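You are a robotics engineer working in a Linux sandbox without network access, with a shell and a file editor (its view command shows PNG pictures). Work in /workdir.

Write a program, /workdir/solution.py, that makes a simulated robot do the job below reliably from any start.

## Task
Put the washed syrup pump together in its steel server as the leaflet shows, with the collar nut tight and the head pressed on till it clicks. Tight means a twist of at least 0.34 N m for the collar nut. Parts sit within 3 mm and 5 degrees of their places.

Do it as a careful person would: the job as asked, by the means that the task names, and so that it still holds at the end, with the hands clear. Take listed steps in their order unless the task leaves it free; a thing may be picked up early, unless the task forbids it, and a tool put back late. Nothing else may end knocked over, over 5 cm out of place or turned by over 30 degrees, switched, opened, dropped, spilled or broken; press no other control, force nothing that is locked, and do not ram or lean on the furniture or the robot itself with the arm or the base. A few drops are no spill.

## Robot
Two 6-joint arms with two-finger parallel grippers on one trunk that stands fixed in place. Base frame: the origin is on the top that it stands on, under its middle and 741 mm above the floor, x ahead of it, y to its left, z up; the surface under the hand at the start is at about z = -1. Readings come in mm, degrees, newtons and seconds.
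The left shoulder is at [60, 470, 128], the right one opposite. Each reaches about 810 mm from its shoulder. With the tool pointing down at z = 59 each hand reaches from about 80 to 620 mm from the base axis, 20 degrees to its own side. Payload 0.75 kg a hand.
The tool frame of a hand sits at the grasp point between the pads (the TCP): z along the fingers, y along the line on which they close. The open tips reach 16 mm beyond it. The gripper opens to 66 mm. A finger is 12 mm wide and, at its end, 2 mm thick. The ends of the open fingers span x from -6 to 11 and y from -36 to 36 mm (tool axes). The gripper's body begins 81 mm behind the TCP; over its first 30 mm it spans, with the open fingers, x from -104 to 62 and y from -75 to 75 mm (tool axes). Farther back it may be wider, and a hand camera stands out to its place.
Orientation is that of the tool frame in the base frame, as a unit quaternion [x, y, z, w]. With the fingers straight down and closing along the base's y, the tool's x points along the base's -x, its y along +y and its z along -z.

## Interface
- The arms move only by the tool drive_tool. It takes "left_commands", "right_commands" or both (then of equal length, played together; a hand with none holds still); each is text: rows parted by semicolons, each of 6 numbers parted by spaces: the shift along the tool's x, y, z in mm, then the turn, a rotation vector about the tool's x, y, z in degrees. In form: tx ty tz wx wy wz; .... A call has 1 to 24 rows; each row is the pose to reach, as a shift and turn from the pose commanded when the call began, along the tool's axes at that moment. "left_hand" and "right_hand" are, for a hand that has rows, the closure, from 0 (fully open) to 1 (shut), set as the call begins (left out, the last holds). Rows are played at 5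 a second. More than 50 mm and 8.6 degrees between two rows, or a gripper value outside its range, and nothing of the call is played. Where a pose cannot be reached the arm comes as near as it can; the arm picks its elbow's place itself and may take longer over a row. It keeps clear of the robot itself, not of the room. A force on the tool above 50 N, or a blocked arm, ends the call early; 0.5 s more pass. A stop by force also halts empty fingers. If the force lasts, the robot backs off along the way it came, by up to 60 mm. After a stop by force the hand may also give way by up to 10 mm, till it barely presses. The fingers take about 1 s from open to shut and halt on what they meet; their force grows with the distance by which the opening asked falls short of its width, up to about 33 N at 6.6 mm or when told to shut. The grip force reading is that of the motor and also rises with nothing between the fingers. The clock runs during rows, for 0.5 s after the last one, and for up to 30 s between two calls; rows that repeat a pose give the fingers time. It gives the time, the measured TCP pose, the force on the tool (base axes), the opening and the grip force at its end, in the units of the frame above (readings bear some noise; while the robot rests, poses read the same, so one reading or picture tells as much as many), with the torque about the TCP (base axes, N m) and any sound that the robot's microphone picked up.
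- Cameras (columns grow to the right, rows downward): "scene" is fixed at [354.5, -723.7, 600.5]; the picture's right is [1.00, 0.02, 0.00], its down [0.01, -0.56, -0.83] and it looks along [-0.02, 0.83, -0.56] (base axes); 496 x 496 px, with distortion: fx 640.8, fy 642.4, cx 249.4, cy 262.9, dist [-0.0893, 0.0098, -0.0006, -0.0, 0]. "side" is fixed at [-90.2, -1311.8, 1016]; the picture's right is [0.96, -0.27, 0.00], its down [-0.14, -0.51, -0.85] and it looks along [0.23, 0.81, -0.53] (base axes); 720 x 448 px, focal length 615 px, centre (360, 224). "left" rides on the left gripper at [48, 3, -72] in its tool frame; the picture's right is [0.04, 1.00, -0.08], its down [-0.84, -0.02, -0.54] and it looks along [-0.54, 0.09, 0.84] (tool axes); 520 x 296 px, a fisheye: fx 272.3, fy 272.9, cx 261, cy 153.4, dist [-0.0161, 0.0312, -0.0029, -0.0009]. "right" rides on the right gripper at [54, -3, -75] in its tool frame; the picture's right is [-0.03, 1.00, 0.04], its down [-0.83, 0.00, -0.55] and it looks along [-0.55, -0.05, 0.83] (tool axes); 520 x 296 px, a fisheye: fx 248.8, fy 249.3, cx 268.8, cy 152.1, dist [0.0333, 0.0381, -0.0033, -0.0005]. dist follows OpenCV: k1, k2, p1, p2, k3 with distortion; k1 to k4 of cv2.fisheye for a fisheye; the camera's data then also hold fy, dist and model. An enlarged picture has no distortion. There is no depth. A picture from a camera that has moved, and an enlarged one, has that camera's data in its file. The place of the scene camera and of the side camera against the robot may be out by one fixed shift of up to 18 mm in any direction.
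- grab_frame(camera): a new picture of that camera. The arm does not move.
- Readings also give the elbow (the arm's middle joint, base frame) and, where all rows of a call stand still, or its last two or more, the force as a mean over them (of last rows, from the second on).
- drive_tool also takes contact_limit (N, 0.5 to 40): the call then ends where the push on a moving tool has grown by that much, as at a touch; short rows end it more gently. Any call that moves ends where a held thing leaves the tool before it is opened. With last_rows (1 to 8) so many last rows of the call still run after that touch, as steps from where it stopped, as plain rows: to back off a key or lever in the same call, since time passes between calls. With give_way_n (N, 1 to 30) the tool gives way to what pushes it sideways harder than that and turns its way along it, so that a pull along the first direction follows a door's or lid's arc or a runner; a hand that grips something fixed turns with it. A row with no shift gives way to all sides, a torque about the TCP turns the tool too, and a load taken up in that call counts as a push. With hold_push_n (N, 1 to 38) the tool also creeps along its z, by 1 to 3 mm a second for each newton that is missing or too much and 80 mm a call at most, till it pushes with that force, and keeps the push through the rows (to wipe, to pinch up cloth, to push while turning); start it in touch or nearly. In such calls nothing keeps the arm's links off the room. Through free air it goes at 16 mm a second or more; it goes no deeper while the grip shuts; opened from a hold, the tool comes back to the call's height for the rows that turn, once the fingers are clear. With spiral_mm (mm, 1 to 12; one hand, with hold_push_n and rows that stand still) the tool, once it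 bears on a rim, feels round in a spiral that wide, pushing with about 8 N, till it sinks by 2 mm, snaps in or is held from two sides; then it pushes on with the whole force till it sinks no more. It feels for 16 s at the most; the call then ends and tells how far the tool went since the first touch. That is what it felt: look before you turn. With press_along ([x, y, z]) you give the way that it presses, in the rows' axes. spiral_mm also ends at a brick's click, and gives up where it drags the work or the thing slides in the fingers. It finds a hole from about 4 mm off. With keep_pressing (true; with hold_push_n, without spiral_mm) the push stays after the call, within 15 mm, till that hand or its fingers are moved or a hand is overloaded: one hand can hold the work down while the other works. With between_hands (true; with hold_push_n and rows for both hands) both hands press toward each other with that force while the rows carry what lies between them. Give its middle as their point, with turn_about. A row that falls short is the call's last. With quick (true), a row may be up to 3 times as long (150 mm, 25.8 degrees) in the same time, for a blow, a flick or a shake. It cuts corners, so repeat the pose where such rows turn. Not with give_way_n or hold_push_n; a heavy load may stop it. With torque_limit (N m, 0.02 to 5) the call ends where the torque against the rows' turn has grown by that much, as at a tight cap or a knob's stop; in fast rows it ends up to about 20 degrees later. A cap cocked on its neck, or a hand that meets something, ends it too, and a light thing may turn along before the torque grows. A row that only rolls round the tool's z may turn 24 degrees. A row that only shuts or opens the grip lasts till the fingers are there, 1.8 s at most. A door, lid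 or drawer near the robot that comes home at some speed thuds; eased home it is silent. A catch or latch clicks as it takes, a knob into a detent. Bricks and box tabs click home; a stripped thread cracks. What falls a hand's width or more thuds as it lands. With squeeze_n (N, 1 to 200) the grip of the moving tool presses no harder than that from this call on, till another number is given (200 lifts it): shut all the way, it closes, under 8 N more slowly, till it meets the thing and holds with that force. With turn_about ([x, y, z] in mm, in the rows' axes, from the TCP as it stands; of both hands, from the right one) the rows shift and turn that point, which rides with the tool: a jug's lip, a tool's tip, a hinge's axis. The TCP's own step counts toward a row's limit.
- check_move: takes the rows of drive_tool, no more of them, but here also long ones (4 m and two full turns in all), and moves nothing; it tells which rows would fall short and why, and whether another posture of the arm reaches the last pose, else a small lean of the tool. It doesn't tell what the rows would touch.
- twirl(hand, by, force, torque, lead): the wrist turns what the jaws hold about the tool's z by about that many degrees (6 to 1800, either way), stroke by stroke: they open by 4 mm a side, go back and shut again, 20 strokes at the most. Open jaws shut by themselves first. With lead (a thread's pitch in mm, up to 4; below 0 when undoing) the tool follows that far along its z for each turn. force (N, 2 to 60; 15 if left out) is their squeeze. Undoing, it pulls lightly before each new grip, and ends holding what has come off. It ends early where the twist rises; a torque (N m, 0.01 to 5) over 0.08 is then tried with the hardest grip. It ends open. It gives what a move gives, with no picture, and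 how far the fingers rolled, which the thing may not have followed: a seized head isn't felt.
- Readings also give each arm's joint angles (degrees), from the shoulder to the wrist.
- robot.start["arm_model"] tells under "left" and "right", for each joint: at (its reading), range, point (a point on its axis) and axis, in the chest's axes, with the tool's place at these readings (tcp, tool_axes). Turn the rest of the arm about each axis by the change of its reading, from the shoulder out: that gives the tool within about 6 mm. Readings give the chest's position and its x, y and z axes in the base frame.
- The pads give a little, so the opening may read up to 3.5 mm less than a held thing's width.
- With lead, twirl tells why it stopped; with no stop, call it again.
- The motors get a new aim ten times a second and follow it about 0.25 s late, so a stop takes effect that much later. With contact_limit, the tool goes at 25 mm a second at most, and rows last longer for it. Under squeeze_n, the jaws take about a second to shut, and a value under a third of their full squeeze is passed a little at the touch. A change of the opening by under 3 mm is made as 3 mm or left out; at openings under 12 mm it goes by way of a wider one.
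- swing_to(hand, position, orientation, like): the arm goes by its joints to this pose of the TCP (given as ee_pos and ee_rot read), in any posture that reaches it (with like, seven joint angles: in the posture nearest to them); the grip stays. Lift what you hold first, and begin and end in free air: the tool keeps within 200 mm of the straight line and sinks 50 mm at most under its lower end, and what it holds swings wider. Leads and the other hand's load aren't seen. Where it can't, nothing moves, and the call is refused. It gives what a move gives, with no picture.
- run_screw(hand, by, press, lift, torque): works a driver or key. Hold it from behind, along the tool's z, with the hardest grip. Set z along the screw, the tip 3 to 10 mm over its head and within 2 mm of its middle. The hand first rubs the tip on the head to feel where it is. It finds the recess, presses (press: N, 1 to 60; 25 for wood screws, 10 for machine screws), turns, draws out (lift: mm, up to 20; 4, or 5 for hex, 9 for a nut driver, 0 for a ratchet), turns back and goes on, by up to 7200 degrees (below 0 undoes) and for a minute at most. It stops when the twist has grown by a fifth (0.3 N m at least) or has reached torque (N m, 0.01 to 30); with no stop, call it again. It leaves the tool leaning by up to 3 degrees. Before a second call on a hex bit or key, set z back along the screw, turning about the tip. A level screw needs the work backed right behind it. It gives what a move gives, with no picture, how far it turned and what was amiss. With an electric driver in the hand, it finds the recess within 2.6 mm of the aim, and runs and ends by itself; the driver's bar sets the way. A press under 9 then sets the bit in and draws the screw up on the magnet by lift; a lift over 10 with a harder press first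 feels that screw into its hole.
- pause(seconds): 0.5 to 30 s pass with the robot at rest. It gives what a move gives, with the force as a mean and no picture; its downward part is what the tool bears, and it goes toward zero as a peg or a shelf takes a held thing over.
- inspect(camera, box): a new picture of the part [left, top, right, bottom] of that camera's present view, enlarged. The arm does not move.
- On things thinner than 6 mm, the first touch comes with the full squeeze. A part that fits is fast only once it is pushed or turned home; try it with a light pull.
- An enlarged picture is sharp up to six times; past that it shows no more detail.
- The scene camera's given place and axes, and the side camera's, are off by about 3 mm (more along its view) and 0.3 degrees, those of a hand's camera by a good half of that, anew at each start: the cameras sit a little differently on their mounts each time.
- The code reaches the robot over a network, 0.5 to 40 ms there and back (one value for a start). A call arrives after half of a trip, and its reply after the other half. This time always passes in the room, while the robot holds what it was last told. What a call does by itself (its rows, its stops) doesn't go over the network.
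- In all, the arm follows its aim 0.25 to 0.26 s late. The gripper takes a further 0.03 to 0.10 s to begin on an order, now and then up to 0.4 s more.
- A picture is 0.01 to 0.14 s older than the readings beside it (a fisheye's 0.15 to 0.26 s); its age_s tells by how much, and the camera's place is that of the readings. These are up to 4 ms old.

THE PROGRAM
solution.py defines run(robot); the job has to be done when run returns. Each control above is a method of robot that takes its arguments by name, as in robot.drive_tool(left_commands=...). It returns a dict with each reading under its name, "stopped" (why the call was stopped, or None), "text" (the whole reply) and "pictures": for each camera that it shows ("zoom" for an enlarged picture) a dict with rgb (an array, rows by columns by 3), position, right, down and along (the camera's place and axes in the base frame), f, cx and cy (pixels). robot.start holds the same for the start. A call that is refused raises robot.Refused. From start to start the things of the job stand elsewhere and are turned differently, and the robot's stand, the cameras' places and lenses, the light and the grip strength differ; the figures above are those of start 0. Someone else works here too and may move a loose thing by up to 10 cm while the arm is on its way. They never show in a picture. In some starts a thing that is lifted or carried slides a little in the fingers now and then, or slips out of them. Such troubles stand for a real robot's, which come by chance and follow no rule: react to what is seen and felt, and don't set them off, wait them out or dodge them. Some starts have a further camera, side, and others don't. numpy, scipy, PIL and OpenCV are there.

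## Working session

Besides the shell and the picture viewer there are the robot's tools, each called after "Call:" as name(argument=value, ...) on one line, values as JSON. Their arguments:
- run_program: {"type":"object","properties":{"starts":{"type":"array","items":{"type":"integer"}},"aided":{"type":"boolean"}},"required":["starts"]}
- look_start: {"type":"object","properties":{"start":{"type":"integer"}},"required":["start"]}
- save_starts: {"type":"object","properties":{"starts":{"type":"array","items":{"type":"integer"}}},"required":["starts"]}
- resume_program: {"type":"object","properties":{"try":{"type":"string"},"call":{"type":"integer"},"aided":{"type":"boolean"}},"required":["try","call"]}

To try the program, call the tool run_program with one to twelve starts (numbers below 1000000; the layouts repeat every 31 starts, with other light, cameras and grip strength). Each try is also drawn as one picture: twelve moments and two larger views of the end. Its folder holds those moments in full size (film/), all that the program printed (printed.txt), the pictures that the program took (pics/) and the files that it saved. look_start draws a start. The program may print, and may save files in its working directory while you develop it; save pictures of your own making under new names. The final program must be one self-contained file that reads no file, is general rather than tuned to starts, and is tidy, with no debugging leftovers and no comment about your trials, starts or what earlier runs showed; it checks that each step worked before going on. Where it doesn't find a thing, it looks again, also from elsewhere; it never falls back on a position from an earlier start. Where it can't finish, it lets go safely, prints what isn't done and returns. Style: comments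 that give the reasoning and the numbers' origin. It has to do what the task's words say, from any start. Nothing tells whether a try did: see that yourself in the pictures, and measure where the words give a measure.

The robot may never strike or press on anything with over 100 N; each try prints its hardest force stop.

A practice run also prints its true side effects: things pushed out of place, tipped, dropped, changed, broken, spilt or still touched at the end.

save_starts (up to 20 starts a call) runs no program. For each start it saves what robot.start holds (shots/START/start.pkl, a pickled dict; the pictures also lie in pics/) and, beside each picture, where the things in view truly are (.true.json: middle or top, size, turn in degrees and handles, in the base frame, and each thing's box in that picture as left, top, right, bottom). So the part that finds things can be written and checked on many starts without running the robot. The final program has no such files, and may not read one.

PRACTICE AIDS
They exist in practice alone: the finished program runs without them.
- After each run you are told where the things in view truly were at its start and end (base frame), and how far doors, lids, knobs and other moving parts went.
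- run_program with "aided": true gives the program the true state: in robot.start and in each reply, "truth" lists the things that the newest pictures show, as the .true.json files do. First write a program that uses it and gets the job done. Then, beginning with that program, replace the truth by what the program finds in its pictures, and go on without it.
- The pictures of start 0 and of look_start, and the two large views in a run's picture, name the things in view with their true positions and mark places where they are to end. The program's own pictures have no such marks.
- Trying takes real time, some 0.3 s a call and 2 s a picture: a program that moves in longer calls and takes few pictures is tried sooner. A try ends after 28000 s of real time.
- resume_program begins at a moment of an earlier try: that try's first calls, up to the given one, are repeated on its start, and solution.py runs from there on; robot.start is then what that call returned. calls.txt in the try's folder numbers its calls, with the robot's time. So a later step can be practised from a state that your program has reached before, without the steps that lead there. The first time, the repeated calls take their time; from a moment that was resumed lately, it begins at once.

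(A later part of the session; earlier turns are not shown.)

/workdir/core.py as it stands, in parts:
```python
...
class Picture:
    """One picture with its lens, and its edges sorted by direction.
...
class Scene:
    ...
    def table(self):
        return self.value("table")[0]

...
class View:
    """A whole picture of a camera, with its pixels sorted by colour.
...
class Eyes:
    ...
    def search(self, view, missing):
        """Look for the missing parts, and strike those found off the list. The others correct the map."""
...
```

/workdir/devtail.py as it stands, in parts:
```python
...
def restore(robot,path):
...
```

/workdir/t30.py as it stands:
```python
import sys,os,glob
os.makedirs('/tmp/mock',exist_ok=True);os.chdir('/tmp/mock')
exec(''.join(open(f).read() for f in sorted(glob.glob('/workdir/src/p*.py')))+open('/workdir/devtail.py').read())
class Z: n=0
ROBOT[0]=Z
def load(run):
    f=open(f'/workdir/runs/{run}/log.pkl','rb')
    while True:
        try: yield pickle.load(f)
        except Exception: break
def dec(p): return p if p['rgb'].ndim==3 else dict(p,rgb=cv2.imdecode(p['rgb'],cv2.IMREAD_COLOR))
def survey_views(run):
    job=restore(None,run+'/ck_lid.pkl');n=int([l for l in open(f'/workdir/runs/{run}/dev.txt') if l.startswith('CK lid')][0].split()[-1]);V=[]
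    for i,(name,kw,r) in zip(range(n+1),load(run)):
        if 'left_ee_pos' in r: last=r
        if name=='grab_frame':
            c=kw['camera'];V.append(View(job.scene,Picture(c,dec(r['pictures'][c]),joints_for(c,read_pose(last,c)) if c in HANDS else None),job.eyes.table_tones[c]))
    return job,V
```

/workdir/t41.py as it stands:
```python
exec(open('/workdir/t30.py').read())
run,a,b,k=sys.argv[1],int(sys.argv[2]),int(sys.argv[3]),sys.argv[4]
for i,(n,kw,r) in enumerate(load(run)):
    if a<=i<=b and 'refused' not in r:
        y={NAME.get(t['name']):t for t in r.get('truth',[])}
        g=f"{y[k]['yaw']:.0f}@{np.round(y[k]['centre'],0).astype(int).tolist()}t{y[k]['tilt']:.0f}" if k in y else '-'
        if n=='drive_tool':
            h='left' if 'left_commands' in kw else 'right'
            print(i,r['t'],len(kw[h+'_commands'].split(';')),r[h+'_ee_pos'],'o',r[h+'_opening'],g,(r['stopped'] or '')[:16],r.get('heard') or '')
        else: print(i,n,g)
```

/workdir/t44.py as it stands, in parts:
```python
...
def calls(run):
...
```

```bash
cd /workdir && cat > t54.py <<'E'
"""RUN ck calls...: pictures with their table masks"""
exec(open('/workdir/t30.py').read())
run=sys.argv[1];job=restore(None,f'{run}/ck_{sys.argv[2]}.pkl');want=[int(a) for a in sys.argv[3:]];ims=[]
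for i,(n,kw,r) in enumerate(load(run)):
    if i in want:
        c=kw['camera'];p=Picture(c,dec(list(r['pictures'].values())[0]));v=View(job.scene,p,job.eyes.table_tones[c])
        b=np.log(cv2.GaussianBlur(p.rgb.astype(np.float32),(0,0),1)+4);t=np.dstack([b[...,0]-b[...,1],b[...,2]-b[...,1],b[...,1]])-v.table_tone
        print(i,c,'tone',v.table_tone,'here',np.percentile(t.reshape(-1,3),[20,50,80],axis=0).round(2).tolist(),'table',v.table.mean().round(2))
        m=p.rgb.copy();m[v.table]=m[v.table]//2+np.uint8([0,0,120])
        ims.append(np.vstack([cv2.resize(a,(int(380*a.shape[1]/a.shape[0]),380)) for a in(p.rgb,m)]))
cv2.imwrite('/workdir/m.png',np.hstack(ims)[...,::-1])
E
python3 t54.py 044_start156 spring 52 111 345 397; sed -n 95,156p src/p2_shapes.py
```

```text
52 left tone [-0.05 -0.11  5.31] here [[-0.13, -0.01, -0.78], [-0.12, 0.01, -0.32], [-0.01, 0.03, -0.13]] table 0.03
111 right tone [-0.07 -0.08  5.21] here [[-0.11, -0.05, -0.75], [-0.09, -0.04, -0.23], [0.04, 0.06, -0.08]] table 0.13
345 left tone [-0.05 -0.11  5.31] here [[-0.13, -0.0, -0.65], [-0.12, 0.01, -0.18], [0.0, 0.06, -0.1]] table 0.07
397 right tone [-0.07 -0.08  5.21] here [[-0.12, -0.05, -0.46], [-0.1, -0.04, -0.19], [0.04, -0.0, -0.13]] table 0.15
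                hidden |= norm(points + share[:, None] * ray - bead, axis=1) < radius - shrink
        return hidden

    def distance(self, points):
        """Distance from points to the part, with its bores taken as filled."""
        gaps = []
        for order, solids in ((2, self.tubes), (np.inf, self.boxes)):
            radial = norm(points[:, :2], order, 1)
            for _, outer, low, high in solids:
                side, end = radial - outer, np.maximum(low - points[:, 2], points[:, 2] - high)
                gaps.append(np.where((side > 0) & (end > 0), np.hypot(side, end), np.maximum(side, end)))
        for start, end, radius in self.slanted_rods():
            share = np.clip((points - start) @ (end - start) / norm(end - start) ** 2, 0, 1)
            gaps.append(norm(points - start - share[:, None] * (end - start), axis=1) - radius)
        return np.min(gaps, axis=0)


class Ball(Shape):
    """A mirror ball. On the table its rim is faint, but the horizon in it is plain to see."""

    def __init__(self, radius, on_table):
        super().__init__(tubes=[(0, radius, 0, 2 * radius)])
        self.on_table = on_table

    def edges(self, eye):
        middle = self.radius * UP
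        view = unit(eye - middle)
        across = unit(np.cross(view, (0.31, 0.95, 0.02)))
        ring = circle(1, 0, 32 if self.on_table else 96)
        sine = self.radius / norm(eye - middle)
        rim = sine * view + np.sqrt(1 - sine ** 2) * (ring[:, :1] * across + ring[:, 1:2] * np.cross(view, across))
        curves = [rim, unit(view + ring)] if self.on_table else [rim]
        tangents = [unit(np.roll(curve, -1, 0) - np.roll(curve, 1, 0)) for curve in curves]
        return middle + self.radius * np.vstack(curves), np.vstack(tangents), np.arange(len(curves)).repeat(len(ring))


class Coil(Shape):
    """A right-handed spring whose ends lie flat. Its edges are the two sides of its wire."""

    ROUGH = 0.3   # the wire is faceted, and its underside mirrors the table
    SURE = 0.47

    def __init__(self, radius, wire, height, turns, flat):
        super().__init__(tubes=[(radius - wire, radius + wire, 0, height)], period=360)
        wound = (np.arange(16 * turns) + 0.5) / 16
        self.wire = wire
        self.path = np.c_[radius * np.cos(2 * np.pi * wound), radius * np.sin(2 * np.pi * wound),
                          np.interp(wound, [flat, turns - flat], [wire + 0.5, height - wire - 0.5])]

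    def edges(self, eye):
        tangents = unit(np.gradient(self.path, axis=0))
        side = self.wire * unit(np.cross(tangents, eye - self.path))
        quarters = np.arange(2 * len(side)) * 4 // (2 * len(side))
        return np.vstack([self.path + side, self.path - side]), np.vstack([tangents] * 2), quarters


def wall(radius, low, high):
    return (0, 0, low), (0, 0, high), radius


SERVER_CORNERS = [[(x, y, 20), (x, y, 97.8)] for x in (-60.6, 60.6) for y in (-60.6, 60.6)]
NECK = dict(rings=[(21.55, 29.7), (19.3, 29.7), (18.0, 28.4), (21.7, 10.1)], rods=[wall(21.75, 10.5, 28)],
```

View /workdir/m.png

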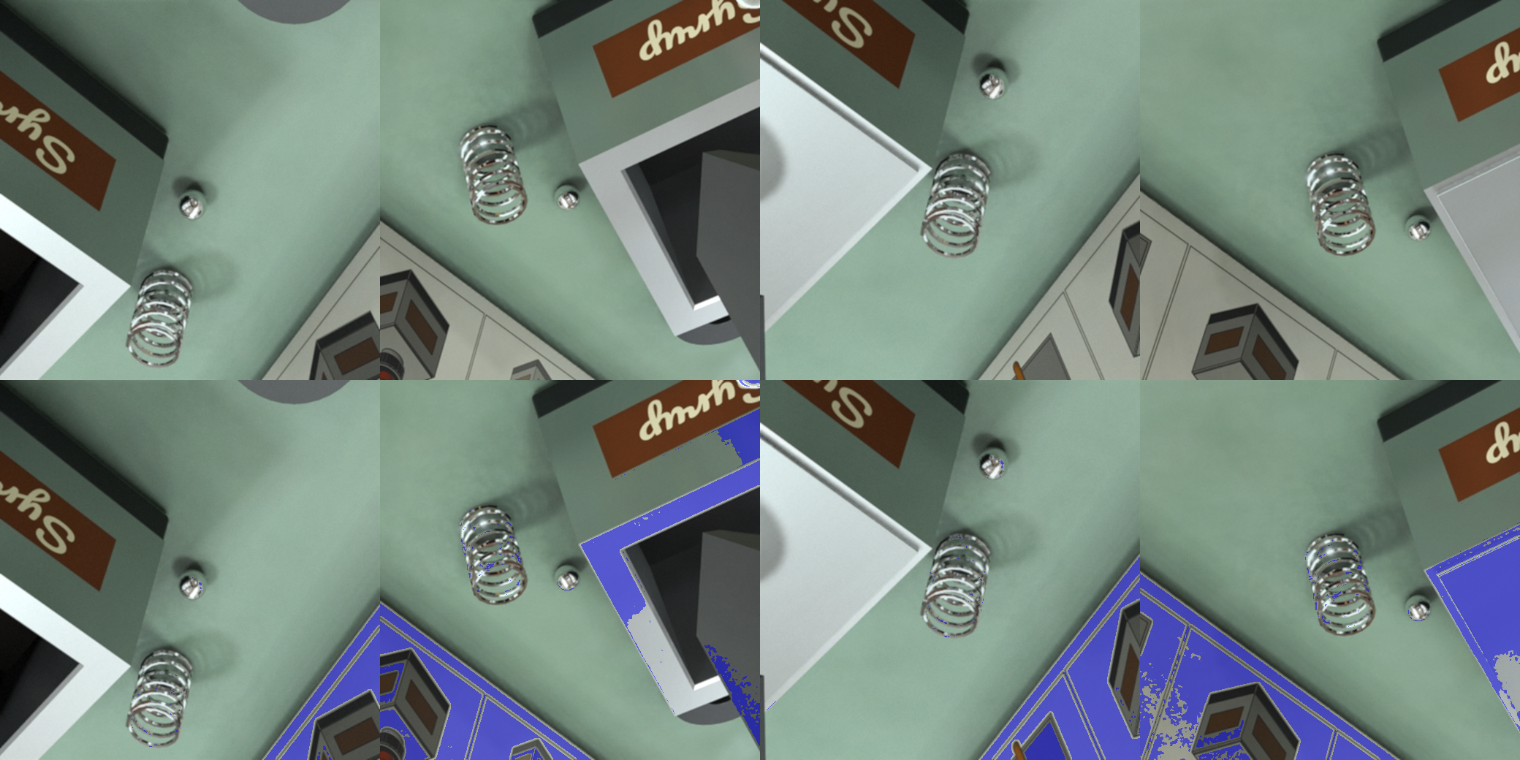

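```bash
cd /workdir && grep -n "grab_frame" runs/044_start156/calls.txt | head -12 | cut -c1-80; python3 - <<'E'
import subprocess,re
L=[l for l in open('/workdir/runs/044_start156/calls.txt') if 'grab_frame' in l]
n=[re.search(r'\d+',l).group() for l in L]
print(subprocess.run(['python3','t54.py','044_start156','spring',n[1],n[6]],capture_output=True,text=True))
E
```

```text
6:6 11.7 s grab_frame
26:26 25.7 s grab_frame
38:38 35.1 s grab_frame
49:49 42.8 s grab_frame
58:58 48.7 s grab_frame
69:69 57.8 s grab_frame
83:83 71.5 s grab_frame
96:96 83.4 s grab_frame
105:105 89.7 s grab_frame
116:116 96.8 s grab_frame
127:127 105.7 s grab_frame
141:141 140.4 s grab_frame
CompletedProcess(args=['python3', 't54.py', '044_start156', 'spring', '26', '83'], returncode=0, stdout='26 left tone [-0.05 -0.11  5.31] here [[-0.01, -0.0, -1.2], [0.03, 0.02, -0.2], [0.15, 0.1, 0.01]] table 0.42\n83 right tone [-0.07 -0.08  5.21] here [[0.02, -0.0, -1.24], [0.14, 0.02, -0.03], [0.19, 0.07, 0.12]] table 0.36\n', stderr='')
```

View /workdir/m.png

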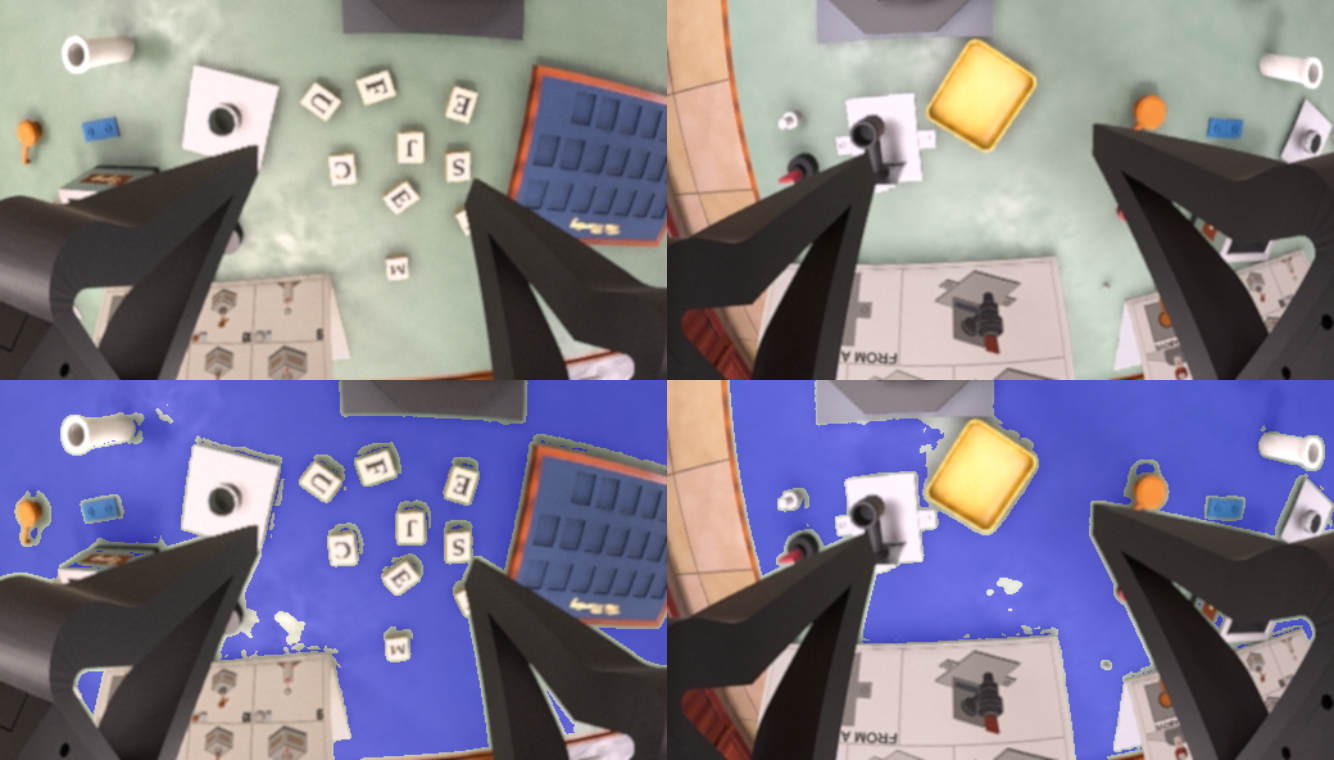

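```bash
cd /workdir && cat > t55.py <<'E'
exec(open('/workdir/t30.py').read())
for run in sys.argv[1:]:
    job=restore(None,f'{run}/ck_lid.pkl');Z={}
    for i,(n,kw,r) in zip(range(420),load(run)):
        if n=='inspect' and 'pictures' in r and len(Z.setdefault(kw['camera'],[]))<9:
            a=dec(r['pictures']['zoom'])['rgb'];b=np.log(cv2.GaussianBlur(a.astype(np.float32),(0,0),1)+4)[::6,::6].reshape(-1,3)
            t=np.c_[b[:,0]-b[:,1],b[:,2]-b[:,1],b[:,1]];Z[kw['camera']].append(np.median(t[t[:,0]<np.percentile(t[:,0],50)],0))
    print(run[-3:],*[f"{c[0]} full {job.eyes.table_tones[c]} zoom {np.median(Z[c],0)}" for c in sorted(Z)])
E
python3 t55.py $(ls runs | grep -E '^04[34]')
```

```text
124 l full [-0.22 -0.13  5.3 ] zoom [-0.11 -0.1   4.62] r full [-0.05 -0.15  5.21] zoom [ 0.02 -0.16  4.95] s full [-0.08 -0.14  5.06] zoom [-0.08 -0.13  5.04]
128 l full [-0.12 -0.08  5.2 ] zoom [-0.03 -0.1   4.93] r full [ 0.03 -0.07  5.14] zoom [-0.02 -0.16  5.26] s full [-0.06 -0.11  5.22] zoom [-0.06 -0.12  5.21]
131 l full [ 0.01 -0.08  5.19] zoom [ 0.04 -0.08  4.62] r full [-0.1  -0.15  5.01] zoom [-0.07 -0.08  4.71] s full [-0.08 -0.05  5.09] zoom [-0.07 -0.04  4.94]
134 l full [-0.07 -0.07  5.11] zoom [-0.16  0.02  4.93] r full [-0.25 -0.1   5.19] zoom [-0.18  0.04  4.63] s full [-0.17 -0.03  5.01] zoom [-0.16 -0.02  4.99]
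137 l full [-0.1  -0.05  5.26] zoom [-0.14 -0.01  4.91] r full [-0.2  -0.05  5.25] zoom [-0.18 -0.02  4.74] s full [-0.1  -0.07  5.03] zoom [-0.1  -0.07  5.01]
138 l full [-0.15 -0.14  5.48] zoom [-0.16 -0.2   5.03] r full [-0.25 -0.11  5.09] zoom [-0.15 -0.13  5.03] s full [-0.19 -0.23  5.17] zoom [-0.19 -0.24  5.1 ]
139 l full [-0.09 -0.07  5.37] zoom [-0.1  -0.1   4.94] r full [-0.15 -0.02  5.18] zoom [-0.18 -0.1   5.08] s full [-0.17 -0.06  5.31] zoom [-0.17 -0.06  5.17]
141 l full [-0.1  -0.1   5.11] zoom [-0.11 -0.12  4.7 ] r full [-0.09 -0.13  5.01] zoom [ 0.01 -0.11  4.95] s full [-0.1  -0.12  5.05] zoom [-0.11 -0.13  4.94]
142 l full [-0.13 -0.17  4.93] zoom [-0.12 -0.04  4.56] r full [-0.07 -0.11  5.03] zoom [-0.17 -0.12  5.01] s full [-0.18 -0.06  4.94] zoom [-0.17 -0.06  4.86]
156 l full [-0.05 -0.11  5.31] zoom [-0.19 -0.12  5.1 ] r full [-0.07 -0.08  5.21] zoom [-0.18 -0.11  5.16] s full [-0.14 -0.11  5.35] zoom [-0.14 -0.12  5.17]
157 l full [-0.15  0.01  5.08] zoom [-0.14 -0.07  4.87] r full [-0.18 -0.13  5.48] zoom [-0.1  -0.06  5.01] s full [-0.19 -0.03  5.45] zoom [-0.18 -0.02  5.52]
158 l full [-0.15 -0.08  5.14] zoom [-0.11 -0.07  4.84] r full [-0.15 -0.14  5.22] zoom [-0.15 -0.12  5.05] s full [-0.17 -0.1   5.03] zoom [-0.16 -0.09  5.05]
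160 l full [-0.15  0.05  5.12] zoom [-0.25 -0.04  4.89] r full [-0.21 -0.14  5.05] zoom [-0.2  -0.08  4.79] s full [-0.24 -0.06  5.06] zoom [-0.23 -0.04  5.1 ]
161 l full [-0.09  0.02  5.31] zoom [-0.1  -0.02  4.96] r full [-0.09 -0.04  5.15] zoom [-0.13 -0.04  4.75] s full [-0.11 -0.02  5.01] zoom [-0.1  -0.02  5.  ]
163 l full [-0.18 -0.15  5.02] zoom [-0.09 -0.1   4.55] r full [-0.21 -0.14  5.09] zoom [-0.17 -0.09  5.16] s full [-0.2  -0.09  5.05] zoom [-0.2  -0.09  5.07]
164 l full [-0.13 -0.1   5.35] zoom [-0.11 -0.08  5.07] r full [-0.12 -0.09  5.1 ] zoom [-0.08 -0.08  4.57] s full [-0.15 -0.09  5.34] zoom [-0.15 -0.09  5.26]
171 l full [-0.21 -0.14  5.13] zoom [-0.18 -0.07  4.89] r full [-0.14 -0.03  5.04] zoom [-0.14 -0.08  5.2 ] s full [-0.15 -0.09  4.95] zoom [-0.16 -0.09  5.05]
174 l full [-0.11 -0.05  5.47] zoom [-0.06 -0.03  5.14] r full [-0.16 -0.14  5.28] zoom [-0.11 -0.01  4.93] s full [-0.17 -0.01  5.29] zoom [-0.16 -0.    5.26]
```

```bash
cd /workdir && awk '/^CK cylinder/{f=1} /^CK nut/{f=0} f' runs/044_start157/dev.txt | grep -v confirm | cut -c1-190 | head -120
```

```text
CK cylinder call 95
#95 direct cylinder ('right', 68, 15, 0) 
  #101 r cyl:75/216/2.7
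  #103 r cyl:81/218/1.3
  #105 r cyl:86/217/0.6
  #115 r cyl:85/204/0.2
#115 take cylinder right open 39.6 lean/twist [ 13.6 -67.7] mid [ 3.55 -0.03 10.22] 
#115 fetch cylinder  
  #119 r cyl:79/204/0.0 lid:84/187/0.9 nut:100/54/0.9
  #120 r cyl:86/204/1.2 lid:66/181/1.2 plu:85/67/1.8 nut:98/54/0.7
  #121 r cyl:83/204/0.6 lid:77/187/0.4 ser:96/67/2.5 nut:98/54/0.3
#121 check_mouth cylinder off [-16.   -46.11  24.34] tilt 0.4 lean 13.6 mid [ 3.56 -0.05 10.24] 
  #125 r cyl:80/204/0.6 lid:84/123/1.7 ser:89/57/3.9
#125 check_mouth cylinder off [ 0.69 -0.07  1.96] tilt 0.3 lean 13.6 mid [ 3.54 -0.03 10.24] 
  #132 r cyl:79/204/0.2 lid:84/122/0.7 ser:93/57/1.4
#132 check_mouth cylinder off [-0.24  0.26  2.17] tilt 0.6 lean 13.6 mid [ 3.54 -0.03 10.23] 
#136 press firm False miss [-0.18  0.22  0.19  0.44 -0.18  0.02] F [5.2, 2.3, 1.8] 
  #137 r cyl:84/192/0.7 lid:89/121/0.4 ser:92/59/2.6
#137 check_mouth cylinder off [-0.32 -0.03 -4.48] tilt 0.2 lean 14.2 mid [3.69 0.03 9.96] 
#137 enter cylinder  
#160 press firm False miss [-0.44 -0.21  0.33 -0.11  0.3  -0.  ] F [-0.7, -1.9, 1.8] 
#163 seat cylinder  
  #164 r cyl:56/151/0.3 nut:98/147/0.7 ser:100/65/0.6 lid:76/59/0.6 plu:77/56/2.1
  #165 r cyl:74/149/1.3 lid:53/59/0.5
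#165 measure cylinder True z -62.1 off [-0.21 -0.18] tilt 0.5 yaw 6.4 
#165 check_seat cylinder z -62.2 off [0. 0.] tilt 0.0 yaw 0.0 seated True TRUE [([458.0, -240.0, 70.0], -66.0, 0, [23.0, 118.0])] 
CK inletball call 165
#165 direct inlet ball ('right', 1, 0, 0) 
  #170 r inl:70/64/0.5
  #172 r inl:86/64/0.4
  #174 r inl:86/64/0.4
  #180 r inl:97/60/0.3
#180 take inlet ball right open 10.6 lean/twist [-0.8 -0.9] mid [ 3.22 -0.06 11.34] 
#180 fetch inlet ball  
  #183 r inl:98/61/0.2
  #184 r cyl:46/158/1.2 plu:76/128/1.7 nut:99/100/1.1 lid:86/65/0.4 ser:97/63/2.6
  #185 r cyl:51/158/0.2 lid:80/64/0.4 nut:98/54/1.0 inl:92/61/0.2
#185 check_mouth inlet ball off [11.11 47.62 20.25] tilt 0.3 lean -0.8 mid [ 3.19 -0.04 11.4 ] 
  #189 r cyl:82/99/0.4 lid:63/60/1.6 inl:92/60/0.3
#189 check_mouth inlet ball off [-0.12 -0.79  5.95] tilt 0.1 lean -0.8 mid [ 3.2  -0.06 11.45] 
  #190 r cyl:83/99/0.4 lid:52/61/0.5 inl:92/60/0.1
#190 check_mouth inlet ball off [-0.09 -0.81  5.91] tilt 0.1 lean -0.8 mid [ 3.18 -0.06 11.47] 
#190 enter inlet ball  
#192 press firm False miss [ 1.02 -0.03 -0.01  0.06 -0.03  0.02] F [0.8, 0.3, 2.0] 
#193 heard thud stopped 
#195 seat inlet ball  
  #200 r cyl:51/128/0.6 inl:100/96/0.2
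#200 measure inlet ball True z 5.6 off [-0.06 -0.03] tilt 0.0 yaw -16.6 
#200 check_seat inlet ball z 5.6 off [-0.06 -0.03] tilt 0.0 yaw -16.6 seated True TRUE [([458.0, -240.0, 34.0], 115.0, 76, [24.0, 43.0]), ([161.0, -253.0, 1.0], -53.0, 0, [-5.0, 8.0])] 
CK spring call 200
#200 direct spring ('right', 58, 32, 0) 
  #205 r spr:76/224/0.7
  #207 r spr:79/224/0.6
  #209 r spr:80/224/0.7
  #217 r spr:80/216/0.4
#217 take spring right open 22.5 lean/twist [ 31.2 -75.1] mid [1.29 0.06 5.18] 
#217 fetch spring  
  #221 r spr:75/217/0.2
  #222 r cyl:51/156/0.6 nut:99/137/1.0 lid:85/41/1.5 ser:100/40/0.9
  #223 r cyl:52/160/1.0 lid:67/63/0.8 spr:66/217/0.1
#223 check_mouth spring off [ 9.91 44.46 17.87] tilt 0.6 lean 31.4 mid [1.34 0.07 5.22] 
  #227 r cyl:77/123/0.4 lid:80/65/0.7 spr:69/217/0.1
#227 check_mouth spring off [ 1.41 -2.41  4.09] tilt 0.2 lean 31.4 mid [1.31 0.07 5.26] 
  #229 r cyl:81/123/1.4 lid:85/66/0.9 spr:71/217/0.2
#229 check_mouth spring off [-0.29  0.03  1.55] tilt 0.6 lean 31.5 mid [1.27 0.06 5.29] 
#231 press firm False miss [0.67 1.3  0.17 0.17 0.03 0.06] F [0.6, -0.2, 2.2] 
  #232 r cyl:80/123/4.1 lid:52/66/0.8 spr:73/215/0.2
#232 check_mouth spring off [ 0.54  0.58 -5.17] tilt 0.3 lean 31.4 mid [1.22 0.06 5.37] 
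#232 enter spring  
#239 press firm False miss [ 1.15  0.77 -0.07  0.15 -0.65 -0.01] F [-0.1, -1.0, 6.0] 
#242 seat spring  
  #247 r cyl:68/128/3.4 spr:19/224/1.5!
#247 measure spring False z 12.0 off [ 0.02 -0.07] tilt 0.0 yaw 43.6 
#497 find spring False cpu148
#497 check_seat spring z 12.0 off [2.06 0.32] tilt 0.0 yaw 43.6 seated True TRUE [([499.0, -256.0, 106.0], -1.0, 88, [89.0, 123.0])] cpu151
CK plunger call 497
#497 direct plunger ('right', 65, 15, 0) 
  #502 r plu:86/212/0.7
  #504 r plu:88/212/0.9
  #506 r plu:92/212/0.7
  #513 r plu:90/195/0.5
#513 take plunger right open 15.6 lean/twist [ 14.6 -64.7] mid [ 3.13 -0.07  5.5 ] 
#513 fetch plunger  
  #517 r plu:84/195/0.2 cyl:38/161/1.5! lid:76/68/0.4 ser:76/58/0.9
  #518 r plu:67/195/1.0 cyl:53/161/0.9 ser:61/83/1.4 lid:82/67/0.7
  #519 r plu:85/195/0.7 cyl:37/161/1.1! ser:70/69/0.5 lid:78/67/0.2
#519 check_mouth plunger off [-13.94  42.87  20.62] tilt 0.2 lean 14.5 mid [ 3.23 -0.07  5.38] 
  #522 r plu:88/195/0.5 cyl:58/114/1.6 lid:83/64/2.2 nut:100/63/1.3 ser:50/48/1.7
#522 check_mouth plunger off [-2.04  0.02  3.41] tilt 0.1 lean 14.6 mid [ 3.18 -0.06  5.44] 
  #531 r plu:89/195/0.2 cyl:36/112/0.7! lid:80/64/0.4 nut:100/60/0.9 ser:55/49/1.0
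#531 check_mouth plunger off [ 0.5  -0.52  1.13] tilt 0.9 lean 14.6 mid [ 3.16 -0.06  5.46] 
  #540 r plu:87/195/0.1 cyl:60/115/2.3 nut:99/85/1.9 lid:53/64/1.8 ser:50/48/2.0
#540 check_mouth plunger off [ 1.54 -0.46  8.95] tilt 1.6 lean 14.6 mid [ 3.16 -0.05  5.46] 
  #549 r plu:86/195/0.3 cyl:54/109/1.8 nut:99/84/1.6 lid:50/64/1.1 ser:50/48/2.3
#549 check_mouth plunger off [0.54 0.6  2.47] tilt 0.7 lean 14.6 mid [ 3.19 -0.05  5.41] 
#560 press firm False miss [ 0.78 -0.82 -0.17  0.24 -0.17  0.12] F [1.2, 0.7, 1.2] 
  #561 r plu:89/183/0.2 cyl:61/104/1.7 lid:50/64/1.6 nut:98/54/2.0 ser:52/48/1.7
#561 check_mouth plunger off [-0.3  -1.11 -4.11] tilt 0.3 lean 14.6 mid [ 3.21 -0.07  5.38] 
#561 enter plunger  
#570 press firm False miss [ 0.33 -0.09 -0.22  0.19 -0.21 -0.09] F [1.1, 0.4, 2.4] 
#572 press firm False miss [-0.9   0.14 -2.18  0.1   0.14  0.06] F [-2.1, -1.1, -0.2] 
  #574 r cyl:42/120/1.3! plu:93/94/0.2 lid:59/63/3.9
#577 seat plunger  
  #578 r plu:32/129/2.0! cyl:51/125/1.5 nut:98/106/0.8 ser:46/48/1.7 lid:82/44/0.9
  #579 r cyl:29/132/0.7! plu:21/122/4.2! lid:55/62/2.5
  #583 r cyl:40/132/3.2! plu:95/62/4.0 ser:91/128/1.5 lid:90/68/0.9
#583 overview  
  #584 r cyl:39/114/1.6! lid:78/68/0.4 plu:95/44/1.2
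#584 measure plunger True z -10.8 off [-0.49 -1.16] tilt 0.7 yaw 8.7 
#584 check_seat plunger z 54.4 off [0. 0.] tilt 0.0 yaw 0.0 seated True TRUE [([456.0, -245.0, 62.0], 176.0, 0, [14.0, 111.0])] 
```

```bash
cd /workdir; python3 t41.py 044_start157 232 262 cylinder | cut -c1-120; python3 mont.py 3 520 runs/044_start157/v0232.jpg runs/044_start157/v0247.jpg runs/044_start157/v0519.jpg; sed -n '1,/^class Planner/p' src/p5_plan.py
```

```text
232 inspect -66@[459, -240, 70]t0
233 317.8 2 [457.2, -241.2, 148.7] o 22.5 -66@[459, -240, 70]t0  
234 318.8 2 [457.1, -241.2, 146.2] o 22.5 -66@[459, -240, 70]t0  
235 319.7 2 [458.0, -240.6, 141.1] o 22.5 -65@[459, -239, 70]t0  
236 320.6 2 [457.1, -241.3, 137.7] o 22.5 -65@[459, -239, 70]t0  
237 321.6 2 [457.3, -241.6, 136.5] o 22.5 -65@[459, -239, 70]t0  
238 322.5 2 [457.6, -241.3, 136.1] o 22.5 -65@[459, -239, 70]t0  
239 324.0 2 [458.7, -240.9, 135.0] o 22.5 -65@[460, -239, 70]t0  
240 330.7 5 [458.6, -240.8, 135.2] o 25.1 -67@[460, -239, 70]t0  
241 332.1 4 [458.2, -241.4, 142.0] o 25.1 -66@[459, -240, 77]t0  
242 333.6 5 [456.5, -240.8, 164.1] o 25.1 -66@[458, -240, 99]t1  
243 340.2 5 [452.8, -233.6, 169.9] o 64.4 -62@[460, -244, 106]t8  
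244 342.1 5 [452.0, -232.7, 285.4] o 65.3 -64@[464, -248, 220]t1  
245 345.8 16 [447.8, -205.1, 286.6] o 65.3 31@[497, -229, 239]t45  
246 348.0 8 [446.6, -204.8, 157.0] o 65.3 -1@[499, -241, 109]t88  
247 inspect -1@[499, -241, 109]t88
248 grab_frame -1@[499, -241, 109]t88
249 grab_frame -1@[499, -241, 109]t88
250 inspect -1@[499, -241, 109]t88
251 inspect -1@[499, -241, 109]t88
252 inspect -1@[499, -241, 109]t88
253 inspect -1@[499, -241, 109]t88
254 inspect -1@[499, -241, 109]t88
255 inspect -1@[499, -241, 109]t88
256 inspect -1@[499, -241, 109]t88
257 inspect -1@[499, -241, 109]t88
258 360.4 9 [445.9, -205.5, 266.9] o 65.3 -1@[499, -241, 109]t88  
259 361.9 5 [445.9, -205.5, 266.9] o 65.3 -1@[499, -241, 109]t88  
260 grab_frame -1@[499, -241, 109]t88
261 inspect -1@[499, -241, 109]t88
262 inspect -1@[499, -241, 109]t88


# ---------------------------------------------------------------------------------------------
# Planning: what is in the way, how to take a part, and how to get there
# ---------------------------------------------------------------------------------------------

def block_points(low, high, spacing=14):
    """Points on the faces of a box."""
    axes = [np.linspace(a, b, int((b - a) / spacing) + 2) for a, b in zip(low, high)]
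    grid = np.array(list(itertools.product(*axes)))
    return grid[np.any((grid == low) | (grid == high), axis=1)]


BODY_POINTS = np.vstack([block_points(*block) for block in GRIPPER_BLOCKS])


def finger_points(opening):
    points = []
    for side in (1, -1):
        for low, high in itertools.pairwise(finger_corners(opening, side)):
            cuts = np.linspace(low, high, int((low[0, 2] - high[0, 2]) / 7) + 2)
            points += [*cuts, *(cuts + np.roll(cuts, 1, axis=1)) / 2]
    return np.vstack(points)


class Unsurveyed:
    """Until the table has been seen, low things may stand anywhere and leaflets along its far side."""

    @staticmethod
    def distance(points):
        x, _, z = points.T
        return np.minimum(z - 110, np.maximum(440 - x, z - 285))


class Post:
    """An upright cylinder in the way."""

    def __init__(self, x, y, radius, top):
        self.middle, self.radius, self.top = np.array([x, y]), radius, top

    def distance(self, points):
        return np.maximum(norm(points[:, :2] - self.middle, axis=1) - self.radius, points[:, 2] - self.top)


class Grasp:
    """How a part is taken: across this width, with its axis at this height lying this far
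    beyond the TCP, best at this lean of the tool, and with this squeeze. Lower down it may have a waist."""

    def __init__(self, width, height, depth, lean, force, waist=None):
        self.width, self.height, self.depth, self.lean, self.force = width, height, depth, lean, force
        self.waist = waist or width


GRASPS = {
    "server": Grasp(13.6, 84.0, 6.0, 10, 200),   # by a wall
    "lid": Grasp(43.4, 21.0, 9.0, 10, 200), "cylinder": Grasp(43.0, 95.5, 10.0, 15, 25, waist=35.3),
    "ball": Grasp(12.7, 6.35, 12.0, 0, 15), "spring": Grasp(24.0, 35.0, 8.0, 15, 12),
    "plunger": Grasp(17.8, 91.0, 6.0, 15, 200), "nut": Grasp(54.6, 13.0, 9.0, 0, 200),
    "ring": Grasp(29.2, 7.0, 11.5, 5, 15), "head": Grasp(45.0, 21.5, 10.0, 10, 200),
}


class Seat:
    """Where a part goes. Its own height `lip` passes the top of the part `mouth`, lined up to
    within `slack`. It is let go with its foot at the height `release` on its parent, or where it
    meets the force, and comes to rest at the height `rest`."""

    def __init__(self, mouth, lip, parent, release, rest, force=10, slack=0.5):
        self.mouth, self.lip, self.parent = mouth, lip, parent
        self.release, self.rest, self.force, self.slack = release, rest, force, slack


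SEATS = {
    "lid": Seat("server", 0, "server", 86.0, 90.7),
    "cylinder": Seat("lid", 0, "lid", -58.5, -62.2),
    "inlet ball": Seat("cylinder", 0, "cylinder", 101.0, 5.7, slack=1.5),
    "spring": Seat("cylinder", 0, "cylinder", 76.0, 12.0, slack=0.9),
    "plunger": Seat("cylinder", 0, "cylinder", 51.0, 54.4),
    "nut": Seat("plunger", 18, "lid", 27.0, 25.5),
    "ring": Seat("plunger", 0, "nut", 27.0, 22.4),
    "outlet ball": Seat("plunger", 0, "plunger", 104.0, 87.6, slack=0.9),
    "head": Seat("plunger", 0, "plunger", 83.0, 88.0, force=12),
}
STICKING = ("plunger", "head")
SQUARED = ("lid", "head")   # these have to lie square to the server


def grasp_of(name):
    return GRASPS[name.split()[-1]]


def pinched(name, held):
    """The point of a held part's axis that lies between the pads."""
    return apply(inverse(held), (PAD_X, 0, grasp_of(name).depth)) * UP


class Planner:
```

View /workdir/m.png

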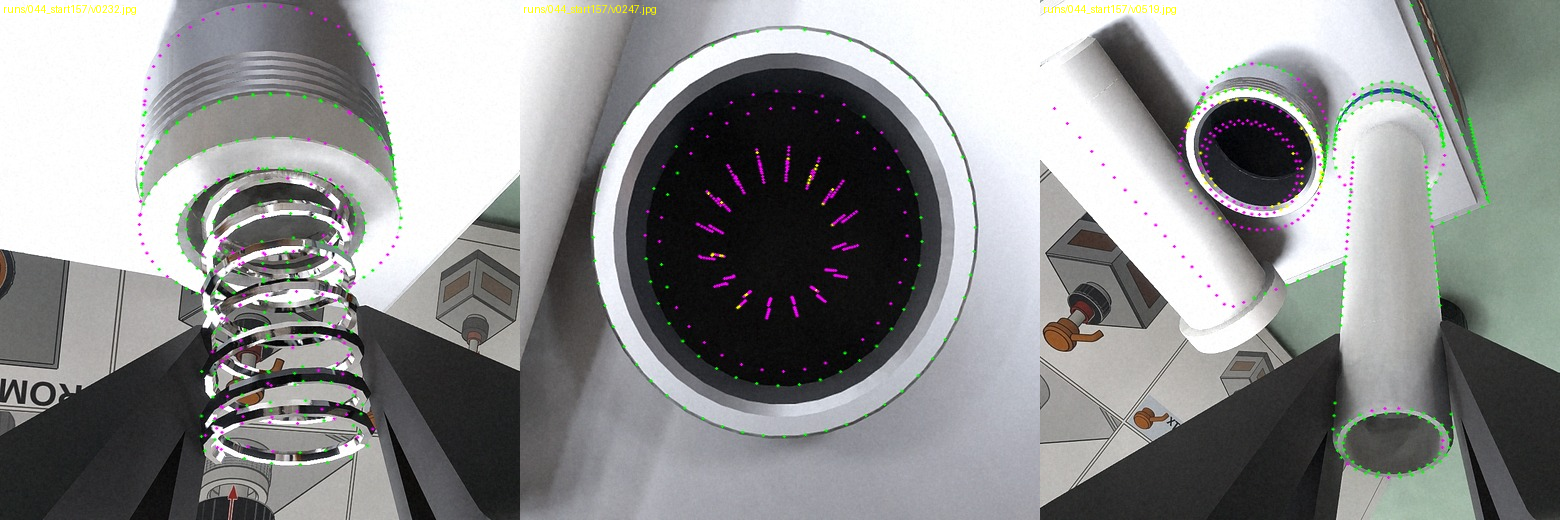

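```bash
cd /workdir; awk '/^CK nut/{f=1} f' runs/044_start157/dev.txt | cut -c1-150 | sed -n 1,48p; python3 t41.py 044_start157 634 650 nut | cut -c1-100
```

```text
CK nut call 584
#584 direct nut ('right', 60, 5, 0) 
  #590 r nut:87/140/1.6
  #592 r nut:89/140/1.0
  #594 r nut:92/140/0.9
  #601 r nut:87/140/0.6
#601 take nut right open 50.4 lean/twist [  5.1 -59.8] mid [ 3.76 -0.05  7.51] 
#601 fetch nut  
  #605 r nut:84/140/0.1 plu:18/99/3.9! cyl:50/48/1.4
  #606 r nut:89/140/0.8 cyl:52/132/3.5 plu:25/130/0.9! lid:54/57/2.1 ser:60/57/2.0
  #607 r nut:86/140/0.3 plu:26/130/0.8! cyl:44/126/3.4! lid:54/46/1.1 ser:70/46/1.0
#607 check_mouth nut off [13.38 44.52 41.83] tilt 0.2 lean 5.1 mid [ 3.73 -0.07  7.57] 
  #610 r nut:83/140/0.2 cyl:44/73/2.1! plu:77/31/2.1
#610 check_mouth nut off [ 0.69 -1.42 25.37] tilt 0.1 lean 5.1 mid [ 3.74 -0.07  7.56] 
  #612 r nut:84/140/0.2 cyl:49/74/3.6 plu:29/38/3.6!
#612 check_mouth raised Lost('the server is not where it was')
#612 enter raised Lost('the server is not where it was')
#612 seat raised Lost('the server is not where it was')
TROUBLE nut the server is not where it was
  #618 confirm scene server 1  score 0.61 err 34 share 0.42 n 127 sur 2.0 False
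  #624 confirm scene server 1  score 0.60 err 29 share 0.41 n 126 sur 0.7 False
  #625 confirm scene server 1  score 0.57 err 210 share 0.12 n 115 sur 4.4 False
  #626 confirm scene server 1  score 0.55 err 281 share 0.21 n 122 sur 2.6 False
  #627 confirm scene server 1  score 0.55 err 368 share 0.09 n 112 sur 3.7 False
  #638 confirm left server 1  score 0.60 err 41 share 0.00 n 45 sur 0.0 False
  #639 confirm left server 1  score 0.60 err 410 share 0.00 n 0 sur 0.0 False
  #640 confirm left server 1  score 0.56 err 152 share 0.00 n 0 sur 0.0 False
  #644 confirm left server 1  score 0.64 err 2 share 0.83 n 133 sur 1.0 True
#644 find server True cpu9
#644 direct nut ('right', 73, 0, 0) 
#644 stand_for left nut (array([200., -24.,   0.]), -74, 0) 
#647 set_down raised Lost('the nut is not where it was')
#647 fetch raised Lost('the nut is not where it was')
TROUBLE None the nut is not where it was
#651 direct nut ('right', 73, 0, 0) 
#651 stand_for left nut (array([200., -24.,   0.]), -74, 0) 
#654 set_down raised Lost('the nut is not where it was')
#654 fetch raised Lost('the nut is not where it was')
TROUBLE None the nut is not where it was
#658 direct nut ('right', 73, 0, 0) 
#658 stand_for left nut (array([200., -24.,   0.]), -74, 0) 
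#661 set_down raised Lost('the nut is not where it was')
#661 fetch raised Lost('the nut is not where it was')
TROUBLE None the nut is not where it was
#665 direct nut ('right', 73, 0, 0) 
#665 stand_for left nut (array([200., -24.,   0.]), -74, 0) 
#668 set_down raised Lost('the nut is not where it was')
#668 fetch raised Lost('the nut is not where it was')
634 grab_frame 104@[279, -570, 289]t4
635 783.0 9 [402.6, 250.3, 335.1] o 66.0 104@[279, -570, 289]t4  
636 784.4 4 [402.8, 250.2, 335.9] o 66.0 104@[279, -570, 289]t4  
637 grab_frame 104@[279, -570, 289]t4
638 inspect 104@[279, -570, 289]t4
639 inspect 104@[279, -570, 289]t4
640 inspect 104@[279, -570, 289]t4
641 788.1 6 [331.7, 152.3, 336.3] o 66.0 104@[278, -570, 289]t4  
642 789.5 4 [329.7, 149.9, 336.9] o 66.0 104@[278, -570, 289]t4  
643 grab_frame 104@[278, -570, 289]t4
644 inspect 104@[278, -570, 289]t4
645 796.9 11 [203.8, -25.8, 66.6] o 66.0 104@[278, -570, 289]t4  
646 798.2 4 [201.0, -25.8, 42.3] o 66.0 104@[278, -570, 289]t4  
647 grab_frame 104@[278, -570, 289]t4
648 799.2 2 [201.2, -25.5, 42.3] o 66.0 104@[278, -570, 288]t4  
649 800.6 4 [201.2, -25.5, 42.3] o 66.0 104@[278, -570, 288]t4  
650 802.1 5 [201.2, -25.5, 42.3] o 66.0 104@[278, -570, 288]t4  
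```

```bash
cd /workdir && awk '/^CK head/{f=1} f' runs/044_start163/dev.txt | cut -c1-150 | sed -n 1,40p; python3 t41.py 044_start163 980 996 head | cut -c1-110; ls runs/044_start163/film
```

```text
CK head call 965
#965 direct head ('left', -36, 5, 0) 
  #974 l hea:99/149/1.3
  #976 l hea:97/153/0.9
  #978 l hea:97/153/1.3
  #988 l hea:96/146/1.1
#988 take head left open 41.5 lean/twist [   4.3 -154. ] mid [ 2.57  0.13 10.38] 
#988 fetch head  
#989 heard None stopped stopped in row 6 (left hand): the held thing left the tool; the commanded pose is now the measured one
#989 enter raised Bump('stopped in row 6 (left hand): the held thing left the tool; the commanded pose is now the measured one')
#989 seat raised Bump('stopped in row 6 (left hand): the held thing left the tool; the commanded pose is now the measured one')
TROUBLE head stopped in row 6 (left hand): the held thing left the tool; the commanded pose is now the measured one
  #995 confirm left server 1  score 0.65 err 4 share 0.98 n 122 sur 0.9 True
#995 find server True 
  #1004 confirm scene head 1  score 0.78 err 46 share 0.56 n 166 sur 1.0 False
  #1009 confirm left head 1  score 0.77 err 54 share 0.58 n 184 sur 3.8 False
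  #1013 confirm left head 1  score 0.74 err 58 share 0.42 n 187 sur 1.9 False
  #1020 confirm left head 1  score 0.77 err 54 share 0.44 n 179 sur 1.1 False
  #1021 confirm left head 1  score 0.56 err 287 share 0.27 n 180 sur 1.2 False
  #1025 confirm left head 1  score 0.78 err 54 share 0.54 n 171 sur 2.1 False
  #1026 confirm left head 1  score 0.57 err 291 share 0.36 n 183 sur 1.0 False
  #1033 confirm right head 1  score 0.76 err 34 share 0.45 n 181 sur 1.1 False
  #1037 confirm right head 1  score 0.75 err 38 share 0.39 n 183 sur 1.3 False
  #1038 confirm right head 1  score 0.57 err 345 share 0.25 n 155 sur 0.3 False
  #1043 confirm right head 1  score 0.72 err 38 share 0.45 n 181 sur 0.9 False
  #1047 confirm right head 1  score 0.79 err 42 share 0.44 n 175 sur 1.0 False
  #1048 confirm right head 1  score 0.57 err 534 share 0.26 n 172 sur 2.1 False
  #1052 confirm right head 1  score 0.78 err 42 share 0.41 n 172 sur 2.1 False
  #1054 confirm scene head 1  score 0.78 err 46 share 0.57 n 166 sur 0.9 False
  #1062 confirm left head 1  score 0.74 err 58 share 0.48 n 180 sur 4.1 False
  #1066 confirm left head 1  score 0.72 err 62 share 0.47 n 178 sur 4.7 False
  #1070 confirm left head 1  score 0.72 err 58 share 0.42 n 184 sur 0.9 False
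  #1074 confirm left head 1  score 0.71 err 54 share 0.34 n 148 sur 1.4 False
  #1075 confirm left head 1  score 0.58 err 259 share 0.26 n 184 sur 0.7 False
  #1079 confirm left head 1  score 0.79 err 54 share 0.48 n 176 sur 1.7 False
  #1080 confirm left head 1  score 0.56 err 554 share 0.23 n 187 sur 2.1 False
  #1087 confirm right head 1  score 0.70 err 30 share 0.44 n 180 sur 3.1 False
  #1092 confirm right head 1  score 0.60 err 530 share 0.29 n 170 sur 1.0 False
  #1096 confirm right head 1  score 0.74 err 42 share 0.39 n 176 sur 2.1 False
#1096 find head False cpu20
980 1345.3 4 [129.8, 1.1, 29.0] o 62.8 -99@[107, 6, 9]t0  
981 1346.6 4 [130.0, 1.5, 23.4] o 62.8 -99@[107, 6, 9]t0  
982 1347.9 4 [130.9, 0.0, 23.2] o 62.8 -99@[107, 6, 9]t0  
983 1349.2 4 [131.0, 1.0, 23.1] o 62.8 -99@[107, 6, 9]t0  
984 1350.6 4 [131.0, 1.3, 23.3] o 62.8 -99@[107, 6, 9]t0  
985 1351.9 4 [129.9, -0.3, 25.2] o 62.8 -99@[107, 6, 9]t0  
986 1353.8 5 [130.5, -0.2, 25.2] o 41.5 -99@[108, 6, 9]t0  
987 1355.5 6 [130.5, -0.1, 54.2] o 41.5 -99@[108, 6, 39]t0  
988 inspect -99@[108, 6, 39]t0
989 1358.5 9 [266.5, -22.2, 167.9] o 0.0 -170@[205, -6, 9]t180 stopped in row 6 
990 1359.4 2 [266.6, -22.2, 167.9] o 0.0 -170@[205, -6, 9]t180  
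991 1360.8 4 [266.6, -22.2, 167.9] o 0.0 -170@[205, -6, 9]t180  
992 1362.3 5 [266.6, -22.2, 167.9] o 0.0 -170@[205, -6, 9]t180  
993 1364.0 6 [266.3, -22.8, 214.5] o 0.0 -170@[205, -6, 9]t180  
994 grab_frame -170@[205, -6, 9]t180
995 inspect -170@[205, -6, 9]t180
996 grab_frame -170@[205, -6, 9]t180
00_0s.png
01_40s.png
02_108s.png
03_173s.png
04_267s.png
05_371s.png
06_570s.png
07_744s.png
08_917s.png
09_1127s.png
10_1317s.png
11_1499s.png
```

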